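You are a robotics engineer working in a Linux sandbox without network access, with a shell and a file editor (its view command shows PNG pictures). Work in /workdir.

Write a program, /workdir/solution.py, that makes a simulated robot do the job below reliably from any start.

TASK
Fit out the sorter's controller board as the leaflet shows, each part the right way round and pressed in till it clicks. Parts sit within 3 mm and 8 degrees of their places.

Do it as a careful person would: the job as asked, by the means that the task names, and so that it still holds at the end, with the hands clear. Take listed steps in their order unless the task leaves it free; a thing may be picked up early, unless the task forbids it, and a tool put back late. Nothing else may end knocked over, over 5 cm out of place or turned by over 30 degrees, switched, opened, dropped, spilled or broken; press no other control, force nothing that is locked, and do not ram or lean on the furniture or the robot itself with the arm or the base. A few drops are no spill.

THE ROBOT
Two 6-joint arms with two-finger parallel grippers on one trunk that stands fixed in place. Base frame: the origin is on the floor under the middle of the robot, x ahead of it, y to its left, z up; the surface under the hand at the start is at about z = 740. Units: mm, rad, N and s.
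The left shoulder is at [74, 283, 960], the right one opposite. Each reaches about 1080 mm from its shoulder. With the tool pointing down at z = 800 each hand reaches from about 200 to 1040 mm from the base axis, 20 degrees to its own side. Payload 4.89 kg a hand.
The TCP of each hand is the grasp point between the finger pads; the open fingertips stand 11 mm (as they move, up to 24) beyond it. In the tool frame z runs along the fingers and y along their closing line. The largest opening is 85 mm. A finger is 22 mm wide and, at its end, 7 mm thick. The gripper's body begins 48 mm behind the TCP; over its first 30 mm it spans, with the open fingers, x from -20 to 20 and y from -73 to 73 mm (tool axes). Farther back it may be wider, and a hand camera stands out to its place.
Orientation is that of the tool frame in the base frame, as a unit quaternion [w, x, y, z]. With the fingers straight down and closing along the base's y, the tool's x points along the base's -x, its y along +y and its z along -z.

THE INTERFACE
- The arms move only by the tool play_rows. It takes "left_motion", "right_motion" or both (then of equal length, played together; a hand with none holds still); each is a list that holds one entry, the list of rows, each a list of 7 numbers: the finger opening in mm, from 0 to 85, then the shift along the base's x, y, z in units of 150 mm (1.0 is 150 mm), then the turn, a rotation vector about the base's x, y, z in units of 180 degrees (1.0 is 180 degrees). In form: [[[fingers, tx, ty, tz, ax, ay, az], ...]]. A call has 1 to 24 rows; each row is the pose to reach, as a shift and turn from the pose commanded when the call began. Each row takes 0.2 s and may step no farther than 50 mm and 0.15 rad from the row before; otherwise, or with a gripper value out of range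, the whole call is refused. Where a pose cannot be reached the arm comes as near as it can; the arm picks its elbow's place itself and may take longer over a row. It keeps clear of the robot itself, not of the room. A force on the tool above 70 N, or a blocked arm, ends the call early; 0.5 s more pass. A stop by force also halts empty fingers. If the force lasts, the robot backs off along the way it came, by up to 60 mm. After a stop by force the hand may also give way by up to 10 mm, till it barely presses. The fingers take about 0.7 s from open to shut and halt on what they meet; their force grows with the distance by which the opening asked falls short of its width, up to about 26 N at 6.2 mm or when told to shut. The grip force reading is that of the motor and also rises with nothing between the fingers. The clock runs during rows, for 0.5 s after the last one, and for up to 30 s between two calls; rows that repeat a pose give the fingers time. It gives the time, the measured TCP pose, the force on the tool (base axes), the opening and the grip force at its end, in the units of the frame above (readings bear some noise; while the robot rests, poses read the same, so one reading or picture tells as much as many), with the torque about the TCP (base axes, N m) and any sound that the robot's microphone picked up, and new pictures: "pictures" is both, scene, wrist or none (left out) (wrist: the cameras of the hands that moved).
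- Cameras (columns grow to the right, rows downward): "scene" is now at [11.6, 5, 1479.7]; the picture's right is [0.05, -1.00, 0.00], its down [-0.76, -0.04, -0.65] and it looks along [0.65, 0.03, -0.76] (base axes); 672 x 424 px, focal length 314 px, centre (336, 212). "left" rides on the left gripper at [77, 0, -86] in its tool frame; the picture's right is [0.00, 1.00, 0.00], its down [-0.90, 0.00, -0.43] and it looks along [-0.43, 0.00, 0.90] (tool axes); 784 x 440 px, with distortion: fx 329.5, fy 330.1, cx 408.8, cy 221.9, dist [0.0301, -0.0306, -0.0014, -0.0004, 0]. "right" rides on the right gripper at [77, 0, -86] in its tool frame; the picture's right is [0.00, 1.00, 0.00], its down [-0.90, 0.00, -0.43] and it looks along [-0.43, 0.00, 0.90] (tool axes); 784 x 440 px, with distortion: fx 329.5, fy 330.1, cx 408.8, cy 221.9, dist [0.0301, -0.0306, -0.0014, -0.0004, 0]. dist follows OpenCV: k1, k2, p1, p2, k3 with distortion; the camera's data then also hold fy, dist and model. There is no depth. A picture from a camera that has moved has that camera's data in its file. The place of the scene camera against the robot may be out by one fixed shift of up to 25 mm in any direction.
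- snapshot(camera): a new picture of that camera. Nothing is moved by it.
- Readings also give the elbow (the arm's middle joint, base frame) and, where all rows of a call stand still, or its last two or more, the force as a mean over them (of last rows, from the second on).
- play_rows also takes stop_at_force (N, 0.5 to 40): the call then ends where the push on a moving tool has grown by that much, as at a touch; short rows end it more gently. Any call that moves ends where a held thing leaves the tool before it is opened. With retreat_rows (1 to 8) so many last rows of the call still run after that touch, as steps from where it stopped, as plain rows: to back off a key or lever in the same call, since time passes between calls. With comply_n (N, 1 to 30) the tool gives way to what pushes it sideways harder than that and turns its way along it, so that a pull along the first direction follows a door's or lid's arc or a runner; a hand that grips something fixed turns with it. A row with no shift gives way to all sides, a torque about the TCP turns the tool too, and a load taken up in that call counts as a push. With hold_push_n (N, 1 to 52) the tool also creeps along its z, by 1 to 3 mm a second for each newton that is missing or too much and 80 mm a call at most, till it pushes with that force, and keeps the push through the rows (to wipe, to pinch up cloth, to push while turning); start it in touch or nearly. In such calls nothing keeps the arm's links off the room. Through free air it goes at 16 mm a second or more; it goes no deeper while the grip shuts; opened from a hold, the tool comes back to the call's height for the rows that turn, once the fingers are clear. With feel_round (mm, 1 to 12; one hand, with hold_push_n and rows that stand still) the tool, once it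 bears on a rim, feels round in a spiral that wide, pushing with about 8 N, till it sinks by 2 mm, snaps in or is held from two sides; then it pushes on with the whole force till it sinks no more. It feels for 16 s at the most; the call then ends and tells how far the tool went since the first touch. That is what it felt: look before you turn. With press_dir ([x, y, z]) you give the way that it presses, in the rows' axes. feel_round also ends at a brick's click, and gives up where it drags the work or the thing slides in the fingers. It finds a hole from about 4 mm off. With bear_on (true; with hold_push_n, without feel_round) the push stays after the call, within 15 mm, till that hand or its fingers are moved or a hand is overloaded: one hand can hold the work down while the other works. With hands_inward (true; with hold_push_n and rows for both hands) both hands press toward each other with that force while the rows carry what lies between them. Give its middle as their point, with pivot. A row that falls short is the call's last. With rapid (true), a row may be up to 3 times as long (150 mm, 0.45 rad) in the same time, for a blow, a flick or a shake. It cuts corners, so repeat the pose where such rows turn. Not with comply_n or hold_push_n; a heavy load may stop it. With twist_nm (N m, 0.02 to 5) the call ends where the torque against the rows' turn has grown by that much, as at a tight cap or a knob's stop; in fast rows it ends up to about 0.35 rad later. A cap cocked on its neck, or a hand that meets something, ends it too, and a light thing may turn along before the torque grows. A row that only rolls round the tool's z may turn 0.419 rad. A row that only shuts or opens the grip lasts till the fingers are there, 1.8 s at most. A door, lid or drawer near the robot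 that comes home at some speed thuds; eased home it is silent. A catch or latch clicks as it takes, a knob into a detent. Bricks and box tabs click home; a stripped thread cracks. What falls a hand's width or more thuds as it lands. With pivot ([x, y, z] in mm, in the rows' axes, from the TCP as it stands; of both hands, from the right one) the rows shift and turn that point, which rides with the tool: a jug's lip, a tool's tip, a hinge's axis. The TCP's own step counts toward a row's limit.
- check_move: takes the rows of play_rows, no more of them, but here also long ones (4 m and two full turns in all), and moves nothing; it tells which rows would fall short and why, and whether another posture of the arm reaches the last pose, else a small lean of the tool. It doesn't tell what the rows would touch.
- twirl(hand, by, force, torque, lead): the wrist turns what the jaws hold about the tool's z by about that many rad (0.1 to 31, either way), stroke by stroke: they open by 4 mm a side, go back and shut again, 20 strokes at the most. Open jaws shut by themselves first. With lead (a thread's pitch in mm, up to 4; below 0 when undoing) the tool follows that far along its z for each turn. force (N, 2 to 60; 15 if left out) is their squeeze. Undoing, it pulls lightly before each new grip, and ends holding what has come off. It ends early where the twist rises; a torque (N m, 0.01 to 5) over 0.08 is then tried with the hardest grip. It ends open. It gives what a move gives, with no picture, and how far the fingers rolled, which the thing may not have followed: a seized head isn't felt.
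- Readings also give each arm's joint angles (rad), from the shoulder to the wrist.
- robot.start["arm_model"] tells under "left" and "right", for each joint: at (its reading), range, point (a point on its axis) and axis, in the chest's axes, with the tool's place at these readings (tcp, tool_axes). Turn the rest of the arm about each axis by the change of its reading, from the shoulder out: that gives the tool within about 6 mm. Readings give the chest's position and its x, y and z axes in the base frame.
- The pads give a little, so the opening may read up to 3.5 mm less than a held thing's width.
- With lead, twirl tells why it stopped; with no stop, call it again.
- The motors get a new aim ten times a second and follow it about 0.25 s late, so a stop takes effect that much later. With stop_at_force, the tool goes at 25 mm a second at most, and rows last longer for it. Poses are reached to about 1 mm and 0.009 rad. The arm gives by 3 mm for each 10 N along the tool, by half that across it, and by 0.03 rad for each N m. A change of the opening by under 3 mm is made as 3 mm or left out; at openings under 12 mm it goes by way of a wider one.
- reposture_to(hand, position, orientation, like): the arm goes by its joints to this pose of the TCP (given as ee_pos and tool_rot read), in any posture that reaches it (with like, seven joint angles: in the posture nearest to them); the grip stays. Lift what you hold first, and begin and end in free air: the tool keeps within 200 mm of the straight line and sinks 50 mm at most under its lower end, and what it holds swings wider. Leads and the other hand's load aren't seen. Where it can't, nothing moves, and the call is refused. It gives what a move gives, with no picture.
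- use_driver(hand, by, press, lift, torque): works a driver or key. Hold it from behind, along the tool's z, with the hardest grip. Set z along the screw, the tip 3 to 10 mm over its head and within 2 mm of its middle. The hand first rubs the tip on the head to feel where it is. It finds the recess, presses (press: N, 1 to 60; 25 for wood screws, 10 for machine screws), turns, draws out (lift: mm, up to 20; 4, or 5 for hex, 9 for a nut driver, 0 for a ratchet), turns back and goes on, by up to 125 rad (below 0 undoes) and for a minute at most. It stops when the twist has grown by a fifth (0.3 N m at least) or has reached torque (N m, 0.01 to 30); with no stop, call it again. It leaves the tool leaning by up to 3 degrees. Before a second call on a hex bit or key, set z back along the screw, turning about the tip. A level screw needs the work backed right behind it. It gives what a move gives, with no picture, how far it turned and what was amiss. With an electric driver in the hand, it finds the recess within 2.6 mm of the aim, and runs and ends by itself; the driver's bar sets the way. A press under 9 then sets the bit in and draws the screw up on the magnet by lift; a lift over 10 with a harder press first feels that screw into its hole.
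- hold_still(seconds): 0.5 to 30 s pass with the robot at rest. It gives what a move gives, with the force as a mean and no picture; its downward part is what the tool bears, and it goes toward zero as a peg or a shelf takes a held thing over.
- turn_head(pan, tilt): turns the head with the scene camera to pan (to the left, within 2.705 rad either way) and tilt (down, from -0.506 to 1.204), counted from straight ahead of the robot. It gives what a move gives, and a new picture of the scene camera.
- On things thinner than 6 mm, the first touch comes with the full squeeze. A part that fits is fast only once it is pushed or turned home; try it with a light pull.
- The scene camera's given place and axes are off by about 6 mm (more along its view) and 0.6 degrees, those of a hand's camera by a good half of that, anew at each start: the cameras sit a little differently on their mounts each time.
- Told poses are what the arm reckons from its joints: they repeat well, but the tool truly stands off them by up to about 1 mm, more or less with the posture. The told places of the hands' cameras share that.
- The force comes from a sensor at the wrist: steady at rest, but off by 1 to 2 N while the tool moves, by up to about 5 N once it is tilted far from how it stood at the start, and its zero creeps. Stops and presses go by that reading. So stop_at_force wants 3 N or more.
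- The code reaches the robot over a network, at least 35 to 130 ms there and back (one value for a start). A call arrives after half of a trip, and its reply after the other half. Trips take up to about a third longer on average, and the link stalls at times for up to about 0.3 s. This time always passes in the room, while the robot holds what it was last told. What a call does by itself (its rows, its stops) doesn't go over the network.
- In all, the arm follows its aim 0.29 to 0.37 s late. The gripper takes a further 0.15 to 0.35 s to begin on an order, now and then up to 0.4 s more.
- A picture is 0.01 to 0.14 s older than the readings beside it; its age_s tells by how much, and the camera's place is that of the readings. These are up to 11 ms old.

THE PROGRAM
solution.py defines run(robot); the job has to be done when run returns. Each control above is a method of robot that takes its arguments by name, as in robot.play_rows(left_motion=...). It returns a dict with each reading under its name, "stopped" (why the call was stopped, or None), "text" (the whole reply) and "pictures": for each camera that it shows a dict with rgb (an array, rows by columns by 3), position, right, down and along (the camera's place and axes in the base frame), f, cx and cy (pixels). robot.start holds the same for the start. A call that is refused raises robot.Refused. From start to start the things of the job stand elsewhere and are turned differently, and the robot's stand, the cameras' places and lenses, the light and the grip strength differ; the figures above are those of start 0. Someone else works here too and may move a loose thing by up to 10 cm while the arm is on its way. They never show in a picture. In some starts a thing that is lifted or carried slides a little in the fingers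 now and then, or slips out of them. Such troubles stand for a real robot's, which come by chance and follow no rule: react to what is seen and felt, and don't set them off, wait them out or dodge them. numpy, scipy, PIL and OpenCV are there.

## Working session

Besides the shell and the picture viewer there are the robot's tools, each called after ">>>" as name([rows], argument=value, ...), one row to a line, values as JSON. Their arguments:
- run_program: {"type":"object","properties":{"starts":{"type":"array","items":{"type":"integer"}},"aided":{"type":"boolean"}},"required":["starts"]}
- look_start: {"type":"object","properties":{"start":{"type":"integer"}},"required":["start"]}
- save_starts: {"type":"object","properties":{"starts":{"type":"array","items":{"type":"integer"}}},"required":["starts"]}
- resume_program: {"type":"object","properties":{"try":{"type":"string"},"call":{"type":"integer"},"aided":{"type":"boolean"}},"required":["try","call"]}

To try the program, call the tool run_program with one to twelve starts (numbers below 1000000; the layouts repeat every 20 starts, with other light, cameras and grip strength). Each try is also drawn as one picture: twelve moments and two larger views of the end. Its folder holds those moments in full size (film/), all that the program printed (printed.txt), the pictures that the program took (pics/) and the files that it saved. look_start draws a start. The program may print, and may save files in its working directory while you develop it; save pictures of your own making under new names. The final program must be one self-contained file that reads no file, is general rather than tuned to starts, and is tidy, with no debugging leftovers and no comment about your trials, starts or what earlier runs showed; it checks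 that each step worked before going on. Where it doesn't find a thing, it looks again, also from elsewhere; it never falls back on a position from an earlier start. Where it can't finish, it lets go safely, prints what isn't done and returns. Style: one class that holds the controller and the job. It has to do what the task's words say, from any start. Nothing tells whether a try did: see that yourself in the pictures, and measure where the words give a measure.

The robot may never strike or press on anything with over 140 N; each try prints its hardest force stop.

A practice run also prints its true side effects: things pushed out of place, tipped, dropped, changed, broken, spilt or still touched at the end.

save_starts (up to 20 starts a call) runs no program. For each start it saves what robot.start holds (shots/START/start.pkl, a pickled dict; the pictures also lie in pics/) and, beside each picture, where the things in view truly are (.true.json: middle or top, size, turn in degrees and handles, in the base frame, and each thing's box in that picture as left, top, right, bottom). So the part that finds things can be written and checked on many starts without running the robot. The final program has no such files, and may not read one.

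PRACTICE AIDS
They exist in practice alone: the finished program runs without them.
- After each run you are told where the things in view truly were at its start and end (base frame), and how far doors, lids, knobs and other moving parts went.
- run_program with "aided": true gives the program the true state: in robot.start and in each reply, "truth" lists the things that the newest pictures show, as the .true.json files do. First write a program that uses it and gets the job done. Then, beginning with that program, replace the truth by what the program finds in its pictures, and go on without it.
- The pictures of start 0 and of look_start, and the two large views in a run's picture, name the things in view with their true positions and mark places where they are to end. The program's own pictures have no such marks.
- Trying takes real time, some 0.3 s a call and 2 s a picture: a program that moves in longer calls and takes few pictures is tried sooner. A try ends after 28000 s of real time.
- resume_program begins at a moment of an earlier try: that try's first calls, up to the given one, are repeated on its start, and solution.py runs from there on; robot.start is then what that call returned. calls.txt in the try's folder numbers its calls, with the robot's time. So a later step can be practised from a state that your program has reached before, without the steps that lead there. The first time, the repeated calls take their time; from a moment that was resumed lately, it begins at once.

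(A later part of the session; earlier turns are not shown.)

```bash
cd /workdir && wc -l src/*.py && ls runs | tail -30
```

```text
   321 src/a_geo.py
   164 src/b_models.py
    67 src/c_kit.py
   393 src/d_parts.py
   233 src/e_plan.py
   704 src/f_job.py
  1882 total
009_start8
009_start9
010_start11
010_start12
010_start13
010_start14
010_start15
010_start16
010_start17
010_start18
010_start19
010_start4
011_start3
011_start4
012_start20
012_start22
012_start27
012_start35
013_start40
013_start41
013_start42
013_start43
013_start44
013_start45
013_start46
013_start47
013_start52
013_start55
013_start56
013_start57
```

```bash
cd /workdir && cat src/f_job.py | sed -n 1,420p
```

```text
# ---------------------------------------------------------------- the controller and the job

CRUISE = 105.0
DOWN = turn('z', 90) @ TOP
BOARD_LOOKS = [(260, 0, 25), (190, -65, 45), (190, 0, -5), (190, 65, 45), (175, 0, 55)]
SIDE_LOOKS = [(280, -90, 0), (300, 30, -65), (280, 130, 0), (300, 30, 65), (300, 20, 0)]
WIDE_LOOKS = [(330, -200, 0), (330, 20, 50), (330, 150, 0), (250, 20, -50), (70, 130, 0), (60, -30, 0), (90, -260, 0)]
CLOSE_LOOKS = [(-80, 60), (0, 0), (80, 60)]
MEETING, FRONT = (0, -190), -145


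class GiveUp(Exception):
    """The step at hand can't be done as it was planned."""


class BoardFitter:
    """Poses are in the kit's frame, as each arm reckons it; only aim, kit and tool are in the base frame."""

    def __init__(self, robot):
        self.robot, self.reply = robot, robot.start
        self.aim = {hand: self.tool(hand) for hand in HANDS}
        self.gap = {hand: min(85.0, self.width(hand)) for hand in HANDS}
        self.told_mount = {hand: inverse(self.tool(hand)) @ make_view(robot.start['pictures'][hand]).pose
                           for hand in HANDS}
        self.mount = dict(self.told_mount)
        self.kit = {hand: shift(650, 0, 748) @ turn('z', -90) for hand in HANDS}
        self.tint = {hand: np.zeros(2) for hand in HANDS}
        self.board = np.eye(4)
        self.readings = dict.fromkeys(HANDS, 1)
        self.held, self.loose, self.done = {}, [], set()
        self.felt, self.tried, self.misses = [], [], []
        self.surveys, self.clicked = 0, False

    # ------------------------------------------------------------ moving

    def tool(self, hand):
        w, x, y, z = self.reply[hand + '_tool_rot']
        return frame(Rotation.from_quat([x, y, z, w]).as_matrix(), self.reply[hand + '_ee_pos'])

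    def width(self, hand):
        return self.reply[hand + '_width']

    def reached(self, hand):
        return inverse(self.kit[hand]) @ self.tool(hand)

    def aimed(self, hand):
        return inverse(self.kit[hand]) @ self.aim[hand]

    def play(self, tracks, rest=0, pictures=None, **options):
        """Play each hand's rows of poses in the base frame; gives whether they ran to their end."""
        count = max(map(len, tracks.values())) + rest
        tracks = {hand: track + track[-1:] * (count - len(track)) for hand, track in tracks.items()}
        for first in range(0, count, 24):
            parts = {hand: [self.aim[hand]] + track[first:first + 24] for hand, track in tracks.items()}
            motions = {hand + '_motion': [[[float(self.gap[hand]), *((pose - part[0])[:3, 3] / 150).tolist(),
                                            *(step_of(pose @ inverse(part[0]))[3:] / math.pi).tolist()]
                                           for pose in part[1:]]] for hand, part in parts.items()}
            if pictures and first + 24 >= count:
                motions['pictures'] = pictures
            try:
                self.reply = self.robot.play_rows(**motions, **options)
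            except self.robot.Refused as refusal:
                raise GiveUp(f'a move was refused: {refusal}') from refusal
            self.clicked |= any(sound in (self.reply.get('heard') or '') for sound in ('snap', 'click'))
            if self.reply['stopped'] or self.reply.get('heard'): dbg('   stop', self.reply['stopped'], 'heard', self.reply.get('heard'))  # DBG
            for hand, part in parts.items():
                self.follow(hand, part[-1], self.reply['stopped'] or 'hold_push_n' in options)
            self.check_held()
            if self.reply['stopped']:
                return False
        return True

    def follow(self, hand, aim, cut_short):
        """Keep track of the commanded pose, from which rows are counted and about which the readings scatter."""
        tool, load = self.tool(hand), np.linalg.norm(self.reply[hand + '_ft_force'])
        length, degrees = apart(aim, tool)
        if cut_short or length > 2.5 + 0.4 * load or degrees > 1.5 + 0.1 * load:
            self.aim[hand], self.readings[hand] = tool, 1
        elif load > 7:
            self.aim[hand] = aim
        else:
            self.readings[hand] = min(self.readings[hand] + 1, 10)
            self.aim[hand] = aim @ nudge(step_of(inverse(aim) @ tool) / self.readings[hand])

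    def check_held(self):
        for hand, held in list(self.held.items()):
            if self.width(hand) < max(1.5, held.width - 6):
                self.let_go(hand, frame(None, self.reached(hand)[:3, 3] * (1, 1, 0)))
                dbg('  SLIP at', np.round(self.reached(hand)[:3, 3]), 't', self.reply['clock'])  # DBG
                raise GiveUp(f'the {held.name} slipped out of the fingers')

    def let_go(self, hand, pose):
        """Count a part that was held among the loose ones again."""
        self.loose.append(SimpleNamespace(name=self.held.pop(hand).name, pose=pose, quality=1.0, score=100.0))

    def in_hand(self, hand):
        """The pose of the part that a hand holds."""
        return self.reached(hand) @ inverse(tool_of(self.held[hand]))

    def line(self, hand, *legs):
        """Rows along straight legs, each a pose and the longest step towards it."""
        track = [self.aim[hand]]
        for pose, step in legs:
            track += glide(hand, track[-1], self.kit[hand] @ pose, step)
        return track[1:]

    def move(self, hand, *legs, **options):
        return self.play({hand: self.line(hand, *legs)}, **options)

    def set_fingers(self, hand, gap, **options):
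        self.gap[hand] = gap
        self.play({hand: [self.aim[hand]]}, rest=1, **options)

    def clears_leaflet(self, pose, gap, margin):
        points = np.vstack([finger_shape(round(gap)).points[::5], WRIST.points])
        return distance(LEAFLET, apply(inverse(LEAFLET_POSE) @ pose, points)).min() > margin

    def can_reach(self, hand, pose, gap, margin=4.0):
        return reaches(hand, self.kit[hand] @ pose, self.kit[hand][2, 3]) and self.clears_leaflet(pose, gap, margin)

    def route(self, hand, goal):
        """Rows that go up, across over everything on the table, and down to the goal."""
        start, kit = self.aimed(hand), self.kit[hand]
        gap = self.width(hand) if hand in self.held else max(self.width(hand), self.gap[hand])
        for height, back in itertools.product((CRUISE, 170, 240, 330), (0, 60)):
            over = [shift(0, -back, max(0, height - pose[2, 3])) @ pose for pose in (start, goal)]
            across = glide(hand, kit @ over[0], kit @ over[1], 45.0)
            if all(self.clears_leaflet(inverse(kit) @ pose, gap, 8.0) for pose in across[:-1]):
                up, down = (glide(hand, kit @ a, kit @ b, 45.0) if apart(a, b)[0] > 0.01 else []
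                            for a, b in ((start, over[0]), (over[1], goal)))
                return up + across + down
        raise GiveUp('there is no way past the leaflet')

    def travel(self, goals, **options):
        """Bring each hand to its goal through free air."""
        for _ in range(3):
            arrived = self.play({hand: self.route(hand, goal) for hand, goal in goals.items()}, **options)
            if arrived and all(np.less(apart(self.reached(hand), goal), 3).all() for hand, goal in goals.items()):
                return
            dbg('   short', {h: np.round(apart(self.reached(h), g), 1) for h, g in goals.items()}, self.reply['text'][:200])  # DBG
        raise GiveUp('a hand did not get where it was sent')

    def home(self, hand):
        return inverse(self.kit[hand]) @ shift(420, SIDE[hand] * 400, self.kit[hand][2, 3] + 200) @ TOP

    def send(self, hand, goal, **options):
        """Bring one hand to its goal and the other out of its way."""
        other = OTHER[hand]
        if apart(self.aimed(other), self.home(other))[0] > 20:
            if math.dist(self.aimed(other)[:2, 3], goal[:2, 3]) < 330 or SIDE[hand] * (self.aimed(other) - goal)[0, 3] < 100:
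                self.travel({other: self.home(other)})
            else:
                return self.travel({other: self.home(other), hand: goal}, **options)
        return self.travel({hand: goal}, **options)

    # ------------------------------------------------------------ looking

    def view(self, hand, fingers=True):
        """The picture that this hand's camera took with the last move, less the leaflet and the hand's own fingers."""
        if hand not in (self.reply.get('pictures') or {}):
            raise GiveUp('a picture is missing')
        view = make_view(self.reply['pictures'][hand])
        view.hand, view.tint = hand, self.tint[hand]
        view.tool = frame(view.pose[:3, :3] @ self.told_mount[hand][:3, :3].T, self.reply[hand + '_ee_pos'])
        view.pose = inverse(self.kit[hand]) @ view.tool @ self.mount[hand]
        if fingers:
            blank(view, finger_solids(self.width(hand)), view.pose @ inverse(self.mount[hand]))
        return view

    def held_views(self, holder):
        """Both hands' last pictures, for a look at what one holds: only what lies behind the fingers is left out."""
        fingers = {hand: (finger_shape(round(self.width(hand))), self.reached(hand)) for hand in HANDS}
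        return [changed(self.view(hand, False), shaded=True, doubt=0.3 if hand == holder else 1.0,
                        blockers=[fingers[h] for h in {hand, holder}]) for hand in (holder, OTHER[holder])]

    def vantage(self, hand, target, far, yaw=0, pitch=25.0, aside=(0, 0)):
        """A tool pose whose camera looks at target from that far, pitched from the vertical towards yaw
        and then shifted aside, or as near to that as the arm and the leaflet allow."""
        lean = math.degrees(math.acos(self.mount[hand][2, 2]))
        for share, more in sorted(itertools.product((1, 0.8, 0.6, 0.3, 0), range(0, 41, 8)),
                                  key=lambda choice: choice[1] - 40 * choice[0]):
            pose = turn('z', share * yaw) @ turn('x', min(pitch + more, 60) - lean) @ DOWN
            camera = pose @ self.mount[hand]
            pose = shift(*(target - far * camera[:3, 2] - camera[:3, 3] + (aside[0], share * aside[1], 0))) @ pose
            pose[2, 3] = max(pose[2, 3], 90)
            if self.can_reach(hand, pose, self.gap[hand], 10.0):
                return pose
        raise GiveUp('a place to look at is out of reach')

    def find_kit(self):
        """Find the kit roughly with the head's camera, turning the head if need be."""
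        picture = self.reply['pictures']['scene']
        for pan, tilt in ((0, 0.9), (0.45, 0.9), (-0.45, 0.9), (0, 0.6), (0, 0.9)):
            view = make_view(picture)
            kit, _ = match_kit(view, self.kit['left'], (360, 200), 320, 4, range(-40, 41, 4), [0])
            kit, score = match_kit(view, kit, (360, 200), 24, 4, range(-3, 4), [0])
            if score > 0.4:
                self.kit = {hand: kit for hand in HANDS}
                return
            self.travel({hand: self.home(hand) for hand in HANDS})
            self.reply = self.robot.turn_head(pan=pan, tilt=tilt)
            picture = self.reply['pictures']['scene']
        raise GiveUp('the board was not found')

    def calibrate(self):
        """Each hand in turn looks at the board from all sides, while the other looks over its half of the table."""
        views = []
        for hand in HANDS:
            other, sightings = OTHER[hand], []
            for (far, yaw, pitch), (x, y, side_yaw) in zip(BOARD_LOOKS, SIDE_LOOKS):
                self.travel({hand: self.vantage(hand, (0, 0, BOARD_TOP), far, yaw, pitch),
                             other: self.vantage(other, (SIDE[hand] * x, y, 0), 280, side_yaw)}, rest=1, pictures='wrist')
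                view = self.view(hand)
                views += [view, self.view(other)]
                seen, share = sight_board(view, np.eye(4), 20 if sightings else 60)
                if share > 0.45:
                    sightings.append((view.tool, inverse(view.pose) @ seen))
                    self.kit[hand] = self.kit[hand] @ seen
            if len(sightings) < 4:
                raise GiveUp('the board could not be measured')
            self.mount[hand], self.kit[hand] = solve_mount(sightings, self.mount[hand])
            if hand == HANDS[0]:
                self.kit[other] = self.kit[hand]
        for view in views:
            view.pose = inverse(self.kit[view.hand]) @ view.tool @ self.mount[view.hand]
            blank(view, LEAFLET.solids, LEAFLET_POSE)
        for hand in HANDS:
            self.tint[hand][:] = measure_tint([view for view in views if view.hand == hand])
        return views

    def wanted(self):
        return [name for index, (name, _, _) in enumerate(PLACES) if index not in self.done]

    def ground(self):
        return make_ground([PLACES[index] for index in self.done])

    def look_at(self, hand, spot, far, **options):
        self.send(hand, self.vantage(hand, spot, far, **options), rest=1, pictures='wrist')
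        view = self.view(hand)
        blank(view, LEAFLET.solids, LEAFLET_POSE)
        return view

    def survey(self, name):
        """Look over the whole table anew, and over the board for this part in particular."""
        views, self.misses = [], []
        self.surveys += 1
        for hand in HANDS:
            self.gap[hand] = 85.0
            views += [self.look_at(hand, (-SIDE[hand] * x, y, 0), 290, yaw=SIDE[hand] * yaw) for x, y, yaw in WIDE_LOOKS]
        self.loose = find_parts(self.wanted(), views, np.array([0, -40]), (500, 350), 30, self.ground())
        if not any(part.name == name and part.quality > SURE for part in self.loose):
            self.loose = distinct(self.loose + comb(name, views, (0, 0), (135, 81), self.ground()))
        dbg('  survey', [(p.name, round(p.quality, 2), np.round(middle_of(p)).tolist()) for p in self.loose if p.name == name])  # DBG

    def look_closely(self, guess, least):
        """Look from three sides where a part is thought to be; gives it if it is there, and notes what else shows."""
        name, spot, ground = guess.name, middle_of(guess), self.ground()
        hand = 'left' if spot[0] < 0 else 'right'
        self.loose = [part for part in self.loose if part is not guess]
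        self.gap[hand] = 40.0
        views = [self.look_at(hand, spot, 195, aside=aside)
                 for aside in CLOSE_LOOKS[::1 if self.aimed(hand)[0, 3] < spot[0] else -1]]
        missed = [missed for missed, where in self.misses if math.dist(where, spot) < 10]
        wanted = [kind for kind in self.wanted() if missed.count(kind) < 2]
        near = find_parts(wanted, views, spot, 60, 2, ground)
        if not any(math.dist(middle_of(part), spot) < 10 for part in near):
            near = distinct(near + identify([kind for kind in wanted if sign_of(kind) == sign_of(name)], spot, views, ground))
        for part in self.loose:
            part.quality *= 0.5 if np.abs(middle_of(part) - spot).max() < 52 else 1
        self.loose = distinct(self.loose + near)
        found = [part for part in near if part.name == name and part.quality > least and math.dist(middle_of(part), spot) < 40]
        dbg('  near', np.round(spot), [(p.name, round(p.quality, 2), np.round(middle_of(p)).tolist()) for p in near]); show('loc', views, found[:1] or near[:1], spot)  # DBG
        if not found and guess.quality > SURE:
            wider = find_parts([name], views, spot, 140, 6, ground)
            if not any(part.quality > SURE for part in wider):
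                wider += comb(name, views, spot, (72, 72), ground)
            dbg('  wider', [(p.name, round(p.quality, 2), np.round(middle_of(p)).tolist()) for p in wider])  # DBG
            self.loose = distinct(self.loose + wider)
        if not found:
            self.loose = [part for part in self.loose if part.name != name or math.dist(middle_of(part), spot) > 10]
        return found[0] if found else None

    def locate(self, name):
        """Look closely where such a part was seen last, then around there, then all over the table."""
        while True:
            least = 0.42 if self.surveys < 2 else 0.3
            for _ in range(4):
                known = [part for part in self.loose if part.name == name and part.quality > least - 0.15]
                part = known and self.look_closely(max(known, key=lambda part: part.quality + 0.1 * on_board(part)), least)
                if part:
                    return part
            if self.surveys == 2:
                raise GiveUp(f'no {name} was found')
            self.survey(name)

    # ------------------------------------------------------------ planning

    def seat(self, index):
        name, x, y = PLACES[index]
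        return self.board @ shift(x, y, SOCKET_TOP + (KNOB_RISE if name == 'knob' else 0))

    def terrain(self, centre, but=None):
        """All that stands around centre, but for one loose part."""
        things = [([MAT] + HOLDER_SOLIDS + self.felt, np.eye(4)), ([PLATE] + BOARD_SOLIDS + CAPACITORS, self.board)]
        things += [(SOLIDS[PLACES[index][0]], self.seat(index)) for index in self.done]
        wanted = self.wanted()
        for name in [held.name for held in self.held.values()] + ([but.name] if but else []):
            if name in wanted:
                wanted.remove(name)
        for part in sorted(self.loose, key=lambda part: -part.quality):
            if part.name in wanted and part.quality > 0.35 and not (but and overlap(part, but)):
                wanted.remove(part.name)
                things.append((SOLIDS[part.name], part.pose))
        return make_terrain(things, centre)

    def can_press(self, hand, index, grip):
        return all(self.can_reach(hand, self.seat(index) @ shift(0, 0, z) @ tool_of(grip), grip.gap) for z in (-8, 60))

    def pressing_grips(self, hand, index, but=None):
        """The grips by which this hand can press a part into that place; the best first."""
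        seat, reach = self.seat(index), {}
        for grip in with_room(top_grips(PLACES[index][0]), seat, self.terrain(seat[:3, 3], but), 1.5):
            for way in both_ways(grip):
                key = tuple(np.round(way.tips[:3, :3], 2).ravel())
                if key not in reach:
                    reach[key] = self.can_press(hand, index, way)
                if reach[key]:
                    yield way

    def can_pick(self, hand, pose, grip):
        tool = pose @ tool_of(grip)
        return all(self.can_reach(hand, tool @ shift(0, 0, -back), grip.gap, 3.0) for back in (0, 45))

    def meeting(self, giver, give, take):
        """Where a part is held for both hands to get at it with these grips, if there is such a pose."""
        for lift, yaw in itertools.product((75, 110, 150), (0, 20, -20, 40, -40)):
            pose = shift(*MEETING, lift) @ turn('z', yaw) @ meeting_turn(giver, give, take)
            tools = {giver: pose @ tool_of(give), OTHER[giver]: pose @ tool_of(take)}
            if all(apply(tool, WRIST.corners)[:, 2].min() > 45 and self.can_reach(hand, tool @ shift(0, 0, -back), 40)
                   for hand, tool in tools.items() for back in (0, 60, 150)):
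                return pose
        return None

    def best_take(self, giver, give, takes, room):
        """The best of these grips that the other hand can get while giver holds the part, and where they meet."""
        barred = []
        for take in itertools.compress(takes, fingers_clear(give, takes, room) if takes else []):
            if not any(alike(take, other) for other in barred):
                meeting = self.meeting(giver, give, take) if hands_clear(give, take) else None
                if meeting is not None:
                    return take, meeting
                barred.append(take)
        return None, None

    def fresh(self, grips):
        """These grips, with those like the ones that were tried in vain put further down."""
        def tries(grip):
            return sum(alike(way, plan.grip) and math.dist(way.tips[:3, 3], plan.grip.tips[:3, 3]) < 4
                       for plan in self.tried for way in both_ways(grip))

        return sorted((changed(grip, hold=grip.hold - 0.4 * tries(grip)) for grip in grips), key=lambda grip: -grip.hold)

    def plan_press(self, part, pressing, terrain):
        """Plans that pick an upright part by its top, to press it in at once."""
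        for hand, twin in itertools.product(HANDS, twins(part.name) if part.pose[2, 2] > 0.6 else []):
            pose = part.pose @ twin
            for grip in self.fresh(with_room(pressing[hand], pose, terrain, 0.8)):
                if self.can_pick(hand, pose, grip):
                    facing = (pose @ grip.tips)[:3, 0] @ DOWN[:3, 0]
                    yield SimpleNamespace(way='press', hand=hand, pose=pose, grip=grip, worth=grip.hold + 0.05 * facing)
                    break

    def plan_handover(self, part, pressing, picking):
        """Plans that pick a part so that the other hand can take it by its top."""
        for hand in HANDS:
            takes, best = few(pressing[OTHER[hand]]), -math.inf
            for grip in first_of(picking, by_offset=True) if takes else []:
                firm = grip.hold + min(grip.hold, 2.9)
                if firm + 1.5 * takes[0].hold + 0.2 < best:
                    break
                gives = [give for give in both_ways(grip)
                         if -0.35 < give.tips[2, 2] < 0.6 and self.can_pick(hand, part.pose, give)]
                clear = list(itertools.compress(takes, fingers_clear(grip, takes, 2.5))) if gives else []
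                for give in gives if clear else []:
                    worth = firm + 0.3 * (give.tips[2, 0] < 0)
                    take = worth + 1.5 * clear[0].hold > best and self.best_take(hand, give, clear, 2.5)[0]
                    if take:
                        best = max(best, worth + 1.5 * take.hold)
                        yield SimpleNamespace(way='hand over', hand=hand, pose=part.pose, grip=give, take=take,
                                              worth=worth + 1.5 * take.hold)

    def laying(self, hand, name, grip):
        """Where the tool lets go of a part on the bare table in front of the mat, leaning so that the part
        lies low and not on its top; with how badly it does that."""
        others = [middle_of(part)[:2] for part in self.loose] + [np.array([1e4, 0])]
        spot = max(((-SIDE[hand] * x, y) for x in (70, 140, 0, 210) for y in (-215, -170)),
                   key=lambda spot: min(90, *(math.dist(spot, other) for other in others)))
        bulk = np.vstack([apply(inverse(tool_of(grip)), SHAPES[name].corners), finger_shape(round(grip.width)).corners])
        choices = []
        for lean in range(-30, 51, 5):
            tool = DOWN @ turn('y', lean)
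            tool[2, 3] = TABLE - apply(tool, bulk)[:, 2].min()
            pose = tool @ inverse(tool_of(grip))
            if apply(tool, WRIST.corners)[:, 2].min() > 5:
                cost = apply(pose, SHAPES[name].middle)[2] + 60 * max(0, -pose[2, 2]) + 0.05 * abs(lean)
                choices += [(cost + 0.001 * abs(yaw), shift(*spot, 0) @ turn('z', yaw) @ tool) for yaw in range(-135, 136, 45)]
        return next(((tool, cost) for cost, tool in sorted(choices, key=lambda choice: choice[0])
                     if self.can_reach(hand, tool, grip.width)), (None, math.inf))

    def plan_lay_down(self, part, picking):
        """Plans that pick a part in any way, to lay it down in the clear."""
        for hand, grip in itertools.product(HANDS, first_of(picking, by_offset=False)):
            for way in both_ways(grip):
                if self.can_pick(hand, part.pose, way):
                    worth = way.hold - 0.1 * self.laying(hand, part.name, way)[1]
                    yield SimpleNamespace(way='lay down', hand=hand, pose=part.pose, grip=way, worth=worth)

    def plan_shove(self, part, terrain):
```

```bash
cd /workdir && cat src/f_job.py | sed -n 420,710p
```

```text
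    def plan_shove(self, part, terrain):
        """A plan that pushes a part away from what crowds it, if possible in a way not tried yet."""
        def worth(plan):
            return plan.worth - sum(unit(old.slide) @ unit(plan.slide) > 0.95 for old in self.tried if old.way == 'shove')

        for plan in sorted(shoves(part.name, part.pose, terrain), key=worth, reverse=True)[:100]:
            for hand, grip in itertools.product(HANDS[::1 if part.pose[0, 3] < 0 else -1], both_ways(plan.grip)):
                if all(self.can_pick(hand, shift(*share * plan.slide) @ part.pose, grip) for share in (0, 1)):
                    return changed(plan, hand=hand, grip=grip)
        return None

    def plan(self, part, index):
        """What to do with a part: press it in at once, hand it over, or first get it into the clear."""
        def best(plans):
            return max(plans, key=lambda plan: plan.worth - 0.001 * SIDE[plan.hand] * part.pose[0, 3], default=None)

        terrain, before = self.terrain(middle_of(part), part), [plan.way for plan in self.tried[-2:]]
        pressing = {hand: list(self.pressing_grips(hand, index, part)) for hand in HANDS}
        plan = before != ['press', 'press'] and best(self.plan_press(part, pressing, terrain))
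        if plan:
            return plan
        picking = self.fresh(picking_grips(part.name, part.pose, terrain))
        plan, aside = best(self.plan_handover(part, pressing, picking)), best(self.plan_lay_down(part, picking))
        if not plan or part.pose[1, 3] > FRONT and plan.grip.hold < min(1.9, aside.grip.hold - 0.5):
            plan = aside
        if not plan or plan.grip.hold < 1.9 and before != ['shove', 'shove']:
            plan = self.plan_shove(part, terrain) or plan
        if not plan:
            self.felt = []
            self.misses.append((part.name, middle_of(part)))
            raise GiveUp(f'the fingers have no room at the {part.name}')
        return plan

    # ------------------------------------------------------------ handling

    def grasp(self, hand, name, pose, grip):
        """Shut the fingers on a part at pose and check that they got it as planned."""
        self.set_fingers(hand, 0.0)
        dbg(f'  grasp {hand} width {self.width(hand):.1f} / {grip.width:.1f} F', self.reply[hand + '_ft_force'])  # DBG
        if not -2.8 < self.width(hand) - grip.width < 2.4:
            self.misses.append((name, apply(pose, SHAPES[name].middle)))
            self.set_fingers(hand, grip.gap)
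            self.move(hand, (self.aimed(hand) @ shift(0, 0, -45), 15))
            raise GiveUp(f'the fingers did not get the {name} as planned')
        off = (inverse(pose @ tool_of(grip)) @ self.reached(hand))[:3, 3]
        tips = grip.tips @ shift(off[0], 0, off[2])
        if is_round(name) and abs(tips[2, 1]) < 0.5:
            tips = turn('z', math.degrees(math.atan2(tips[0, 1], tips[1, 1]))) @ tips
        self.held[hand] = changed(grip, name=name, tips=tips)

    def approach(self, part, plan):
        """Stop short of a part and see that it still lies there; gives its pose."""
        self.gap[plan.hand] = plan.grip.gap
        self.send(plan.hand, plan.pose @ tool_of(plan.grip) @ shift(0, 0, -45), rest=1, pictures='wrist')
        patch = make_patch(changed(self.view(plan.hand), shaded=True), middle_of(part))
        seen = judged(part.name, plan.pose, [patch], np.repeat([0.7, 0.015], 3), 0.8)
        dbg(f'  pre {seen.quality:.2f}', np.round(middle_of(seen) - middle_of(part), 1)); show('pre', [patch.view], [seen])  # DBG
        if seen.quality < 0.3:
            self.misses.append((part.name, middle_of(part)))
            raise GiveUp(f'the {part.name} has moved')
        return shift(*(middle_of(seen) - middle_of(part)) * (1, 1, 0)) @ plan.pose

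    def shove(self, part, plan):
        """Feel for the ground beside a part with the shut fingers, and push the part along just above it."""
        hand, tool = plan.hand, self.approach(part, plan) @ tool_of(plan.grip)
        if not self.move(hand, (shift(0, 0, 6) @ tool, 5), (shift(0, 0, -2.5) @ tool, 1.2), rest=1, stop_at_force=3):
            tool[2, 3] = self.reached(hand)[2, 3] + 1.3
        dbg('  shove touch', np.round((self.reached(hand) - plan.pose @ tool_of(plan.grip))[:3, 3], 1), self.reply[hand + '_ft_force'])  # DBG
        self.move(hand, (tool, 5))
        self.move(hand, (shift(*plan.slide) @ tool, 4), rest=1, stop_at_force=8)
        slide = (self.reached(hand) - tool)[:3, 3]
        dbg('  shoved', np.round(slide, 1), np.round(plan.slide, 1), self.reply[hand + '_ft_force'])  # DBG
        back = shift(*-3 * unit(plan.slide)) @ self.aimed(hand)
        self.move(hand, (back, 5), (shift(0, 0, 45) @ back, 15))
        part.pose = shift(*slide - 4 * unit(plan.slide)) @ part.pose

    def pick(self, part, plan):
        hand, grip, name = plan.hand, plan.grip, part.name
        pose = self.approach(part, plan)
        tool, flat = pose @ tool_of(grip), grip.room < 1.2 and 'fuse' in name
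        arrived = self.move(hand, (tool @ shift(0, 0, -7), 5), (tool @ shift(0, 0, 3 * flat), 1.5), rest=1, stop_at_force=5)
        short = -(inverse(tool) @ self.reached(hand))[2, 3]
        dbg(f'  down arrived {arrived} short {short:.1f} room {grip.room:.1f} F', self.reply[hand + '_ft_force'])  # DBG
        if not arrived and short > (1.8 if flat else 3.5):
            tips = [(0, side * (grip.gap + PAD_THICKNESS) / 2, tip_depth(grip.gap)) for side in (-1, 1)]
            self.felt += [rod(x, y, 5, TABLE, z) for x, y, z in apply(self.reached(hand), tips)]
            self.move(hand, (tool @ shift(0, 0, -45), 15))
            raise GiveUp(f'something is in the way at the {name}')
        if not arrived or flat:
            self.move(hand, (tool @ shift(0, 0, -short - 0.7), 5))
        self.grasp(hand, name, pose, grip)
        self.loose = [other for other in self.loose if not overlap(other, part)]
        self.move(hand, (shift(0, 0, 12) @ self.aimed(hand), 6), (shift(0, 0, 40) @ self.aimed(hand), 28))

    def note_held(self, hand, name, pose):
        held = self.held[hand]
        self.held[hand] = changed(held, name=name, tips=inverse(pose) @ self.reached(hand) @ shift(0, 0, tip_depth(held.width)))

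    def measure_held(self, hand, names=(), turned_round=False):
        """Bring the grip on a held part up to date from both hands' pictures, if they show it well.

        Gives the part's pose as the other hand reckons it."""
        guess, tool, views = self.in_hand(hand), self.reached(hand), self.held_views(hand)
        seen = max((find_held(name, ways_held(name, guess, tool)[-1 if turned_round else 0:], tool, views)
                    for name in names or [self.held[hand].name]), key=lambda part: part.worth)
        dbg(f'  held {hand} {seen.name} q {seen.quality:.2f} moved', np.round(step_of(inverse(guess) @ seen.pose) * (1, 1, 1, 57.3, 57.3, 57.3), 1)); show('held', views, [seen])  # DBG
        if seen.quality < 0.2:
            return guess
        self.note_held(hand, seen.name, seen.pose)
        return shift(*seen.drifts[1]) @ seen.pose

    def hand_over(self, giver, take, index):
        """Pass a part to the other hand, which takes it by its top."""
        taker, name = OTHER[giver], PLACES[index][0]
        meeting, self.gap[taker] = self.meeting(giver, self.held[giver], take), take.gap
        for _ in range(3):
            if meeting is None:
                raise GiveUp(f'the {name} lies badly in the fingers')
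            self.travel({giver: meeting @ tool_of(self.held[giver]), taker: meeting @ tool_of(take) @ shift(0, 0, -150)})
            self.play({giver: [self.aim[giver]], taker: self.line(taker, (meeting @ tool_of(take) @ shift(0, 0, -45), 45))},
                      rest=1, pictures='wrist')
            pose = self.measure_held(giver)
            takes = sorted(few(self.pressing_grips(taker, index)),
                           key=lambda grip: apart(pose @ grip.tips, self.aimed(taker))[1] > 60)
            take, meeting = self.best_take(giver, self.held[giver], takes, 2.0)
            if take and apart(pose @ tool_of(take), self.aimed(taker))[1] < 25:
                break
            self.move(taker, (self.aimed(taker) @ shift(0, 0, -105), 45))
        else:
            raise GiveUp(f'the {name} keeps turning in the fingers')
        tool, self.gap[taker] = pose @ tool_of(take), take.gap
        self.move(taker, (tool @ shift(0, 0, -26), 15))
        self.move(taker, (tool @ shift(0, 0, -6), 5), (tool, 2), rest=1, stop_at_force=5)
        dbg('  take', np.round(take.tips[:3, 3], 1), np.round(step_of(inverse(tool) @ self.reached(taker))[:3], 1))  # DBG
        if apart(tool, self.reached(taker))[0] > 3.5:
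            self.move(taker, (tool @ shift(0, 0, -45), 15))
            raise GiveUp(f'the other hand did not get round the {name}')
        self.grasp(taker, name, pose, take)
        self.set_fingers(giver, self.held.pop(giver).width + 8)
        back = [(self.aimed(giver) @ shift(0, 0, -length), step) for length, step in ((24, 12), (42, 18))]
        self.play({giver: self.line(giver, *back), taker: [self.aim[taker]]}, rest=1, pictures='wrist')
        self.measure_held(taker)

    def inspect(self, hand, turned_round=False):
        """Show a part that is held by its top to the other hand's camera, which sees its pins from the side."""
        held, other = self.held[hand], OTHER[hand]
        for side in (-90, 90):
            looking = changed(held, tips=frame(held.tips[:3, :3]) @ turn('z', side) @ turn('y', -90) @ shift(0, 0, -40))
            meeting = self.meeting(other, looking, held)
            if meeting is not None:
                break
        else:
            raise GiveUp(f'the {held.name} cannot be shown to the other camera')
        self.gap[other] = 50.0
        self.travel({hand: meeting @ tool_of(held), other: meeting @ tool_of(looking) @ shift(0, 0, -110)})
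        self.play({hand: [self.aim[hand]], other: self.line(other, (meeting @ tool_of(looking), 45))}, rest=1, pictures='wrist')
        self.measure_held(hand, {name for name in self.wanted() if sign_of(name) == sign_of(held.name)}, turned_round)

    def part_company(self):
        """Draw an empty hand back from the other one."""
        for hand in HANDS:
            if hand not in self.held and math.dist(*(self.aimed(h)[:3, 3] for h in HANDS)) < 150:
                self.move(hand, (self.aimed(hand) @ shift(0, 0, -110), 45))

    def lay_down(self, hand):
        held = self.held[hand]
        tool, _ = self.laying(hand, held.name, held)
        if tool is None:
            raise GiveUp(f'there is no place to lay the {held.name}')
        self.send(hand, shift(0, 0, 25) @ tool)
        self.move(hand, (shift(0, 0, 6) @ tool, 5), (shift(0, 0, -3) @ tool, 1.5), stop_at_force=4)
        self.let_go(hand, self.in_hand(hand))
        self.set_fingers(hand, held.width + 16)
        self.move(hand, (self.aimed(hand) @ shift(0, 0, -55), 15))

    def take_aim(self, hand, index):
        """Hold the part over its socket, and measure both in one picture."""
        held, seat = self.held[hand], self.seat(index)
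        if held.name != PLACES[index][0]:
            raise GiveUp(f'this is the {held.name}')
        if not (self.can_press(hand, index, held) and with_room([held], seat, self.terrain(seat[:3, 3]), 0)):
            raise GiveUp(f'the {held.name} cannot be pressed in as it is held')
        self.part_company()
        self.send(hand, seat @ shift(0, 0, 30) @ tool_of(held), rest=1, pictures='wrist')
        guess = self.in_hand(hand)
        parts = [(SHAPES[PLACES[i][0]], self.seat(i)) for i in self.done] + [(SHAPES[held.name], guess)]
        board, share, _ = fit_edges(BOARD, self.board, [past(self.view(hand), parts)], (4, 3, 2, 1.5),
                                    (1.5, 1.5, 0.3, 0.001, 0.001, 0.01))
        dbg(f'  aim board {share:.2f}', np.round(step_of(board)[[0, 1, 2, 5]] * (1, 1, 1, 57.3), 2)); show('aim', [self.view(hand)], [SimpleNamespace(name=held.name, pose=guess)])  # DBG
        if share > 0.35:
            self.board = board

    def press_in(self, hand, index):
        """Press the held part into its socket, feeling for it if it bears on the rim; gives whether it clicked."""
        def at(height):
            return self.seat(index) @ shift(0, 0, height) @ tool_of(self.held[hand])

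        def note(tag): dbg(f'  {tag}', np.round((inverse(self.seat(index)) @ self.in_hand(hand))[:3, 3], 1), 'F', self.reply[hand + '_ft_force'], self.clicked)  # DBG
        self.clicked = False
        self.move(hand, (at(PIN + 8), 10), rest=1)
        if self.move(hand, (at(PIN + 3), 2.5), (at(-1), 1.2), stop_at_force=14):
            note('first')  # DBG
            self.move(hand, (at(-8), 1.4), rest=1, stop_at_force=12)
        note('push')  # DBG
        if not self.clicked:
            self.move(hand, (shift(0, 0, 1.5) @ self.reached(hand), 5))
            self.play({hand: [self.aim[hand]]}, rest=3, hold_push_n=30, feel_round=3,
                      press_dir=(-self.kit[hand][:3, 2]).tolist())
            note('felt')  # DBG
        return self.clicked

    def insert(self, hand, index):
        name = PLACES[index][0]
        for attempt in range(3):
            if attempt:
                self.inspect(hand, turned_round=attempt == 2)
            self.take_aim(hand, index)
            if self.press_in(hand, index):
                break
            self.move(hand, (shift(0, 0, 12) @ self.aimed(hand), 4), (shift(0, 0, 40) @ self.aimed(hand), 28))
        else:
            raise GiveUp(f'the {name} would not click in')
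        self.done.add(index)
        self.set_fingers(hand, max(self.held.pop(hand).width + 6, 12.5))
        self.move(hand, (self.aimed(hand) @ shift(0, 0, -16), 8), (self.aimed(hand) @ shift(0, 0, -45), 30))

    # ------------------------------------------------------------ the job

    def recover(self):
        """Part the hands and lay down whatever is held."""
        for _ in range(3):
            try:
                self.part_company()
                for hand in list(self.held):
                    self.lay_down(hand)
                return
            except GiveUp as trouble:
                print(f'While laying down: {trouble}.')

    def advance(self, index):
        """Find the part for a place and fit it, or bring it where the fingers can get at it better."""
        part = self.locate(PLACES[index][0])
        plan = self.plan(part, index)
        dbg(f'  plan {plan.way} {plan.hand} hold {getattr(plan.grip, "hold", 0):.1f} gap {plan.grip.gap:.0f} tips', np.round(plan.grip.tips[:3, 3], 1), np.round(plan.grip.tips[:3, 2], 2), hasattr(plan, 'take') and (round(plan.take.hold, 1), np.round(plan.take.tips[:3, 3], 1)))  # DBG
        self.tried.append(plan)
        if plan.way == 'shove':
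            return self.shove(part, plan)
        self.pick(part, plan)
        if plan.way == 'lay down':
            return self.lay_down(plan.hand)
        if plan.way == 'hand over':
            self.hand_over(plan.hand, plan.take, index)
            return self.insert(OTHER[plan.hand], index)
        self.inspect(plan.hand)
        return self.insert(plan.hand, index)

    def fit(self, index, attempts):
        self.felt, self.tried, self.misses, self.surveys = [], [], [], 0
        for _ in range(attempts):
            if index in self.done or self.held:
                return
            dbg(f'== {index} {PLACES[index][0]} t={self.reply["clock"]:.0f}')  # DBG
            try:
                self.advance(index)
            except GiveUp as trouble:
                dbg('  !!', trouble)  # DBG
                print(f'Setback: {trouble}.')
                self.recover()

    def run(self):
        try:
            self.find_kit()
            self.loose = find_parts(self.wanted(), self.calibrate(), np.array([0, 40]), (470, 280), 24, self.ground())
            for index in range(len(PLACES)):
                if ONLY and PLACES[index][0] not in ONLY: continue  # DBG
                self.fit(index, 12)
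            self.travel({hand: self.home(hand) for hand in HANDS})
        except GiveUp as trouble:
            print(f'Stopped: {trouble}.')
        print('Not fitted: ' + ', '.join(self.wanted()) if self.wanted() else 'All parts are fitted.')


ONLY = []  # DBG
def run(robot):
    BoardFitter(robot).run()
```

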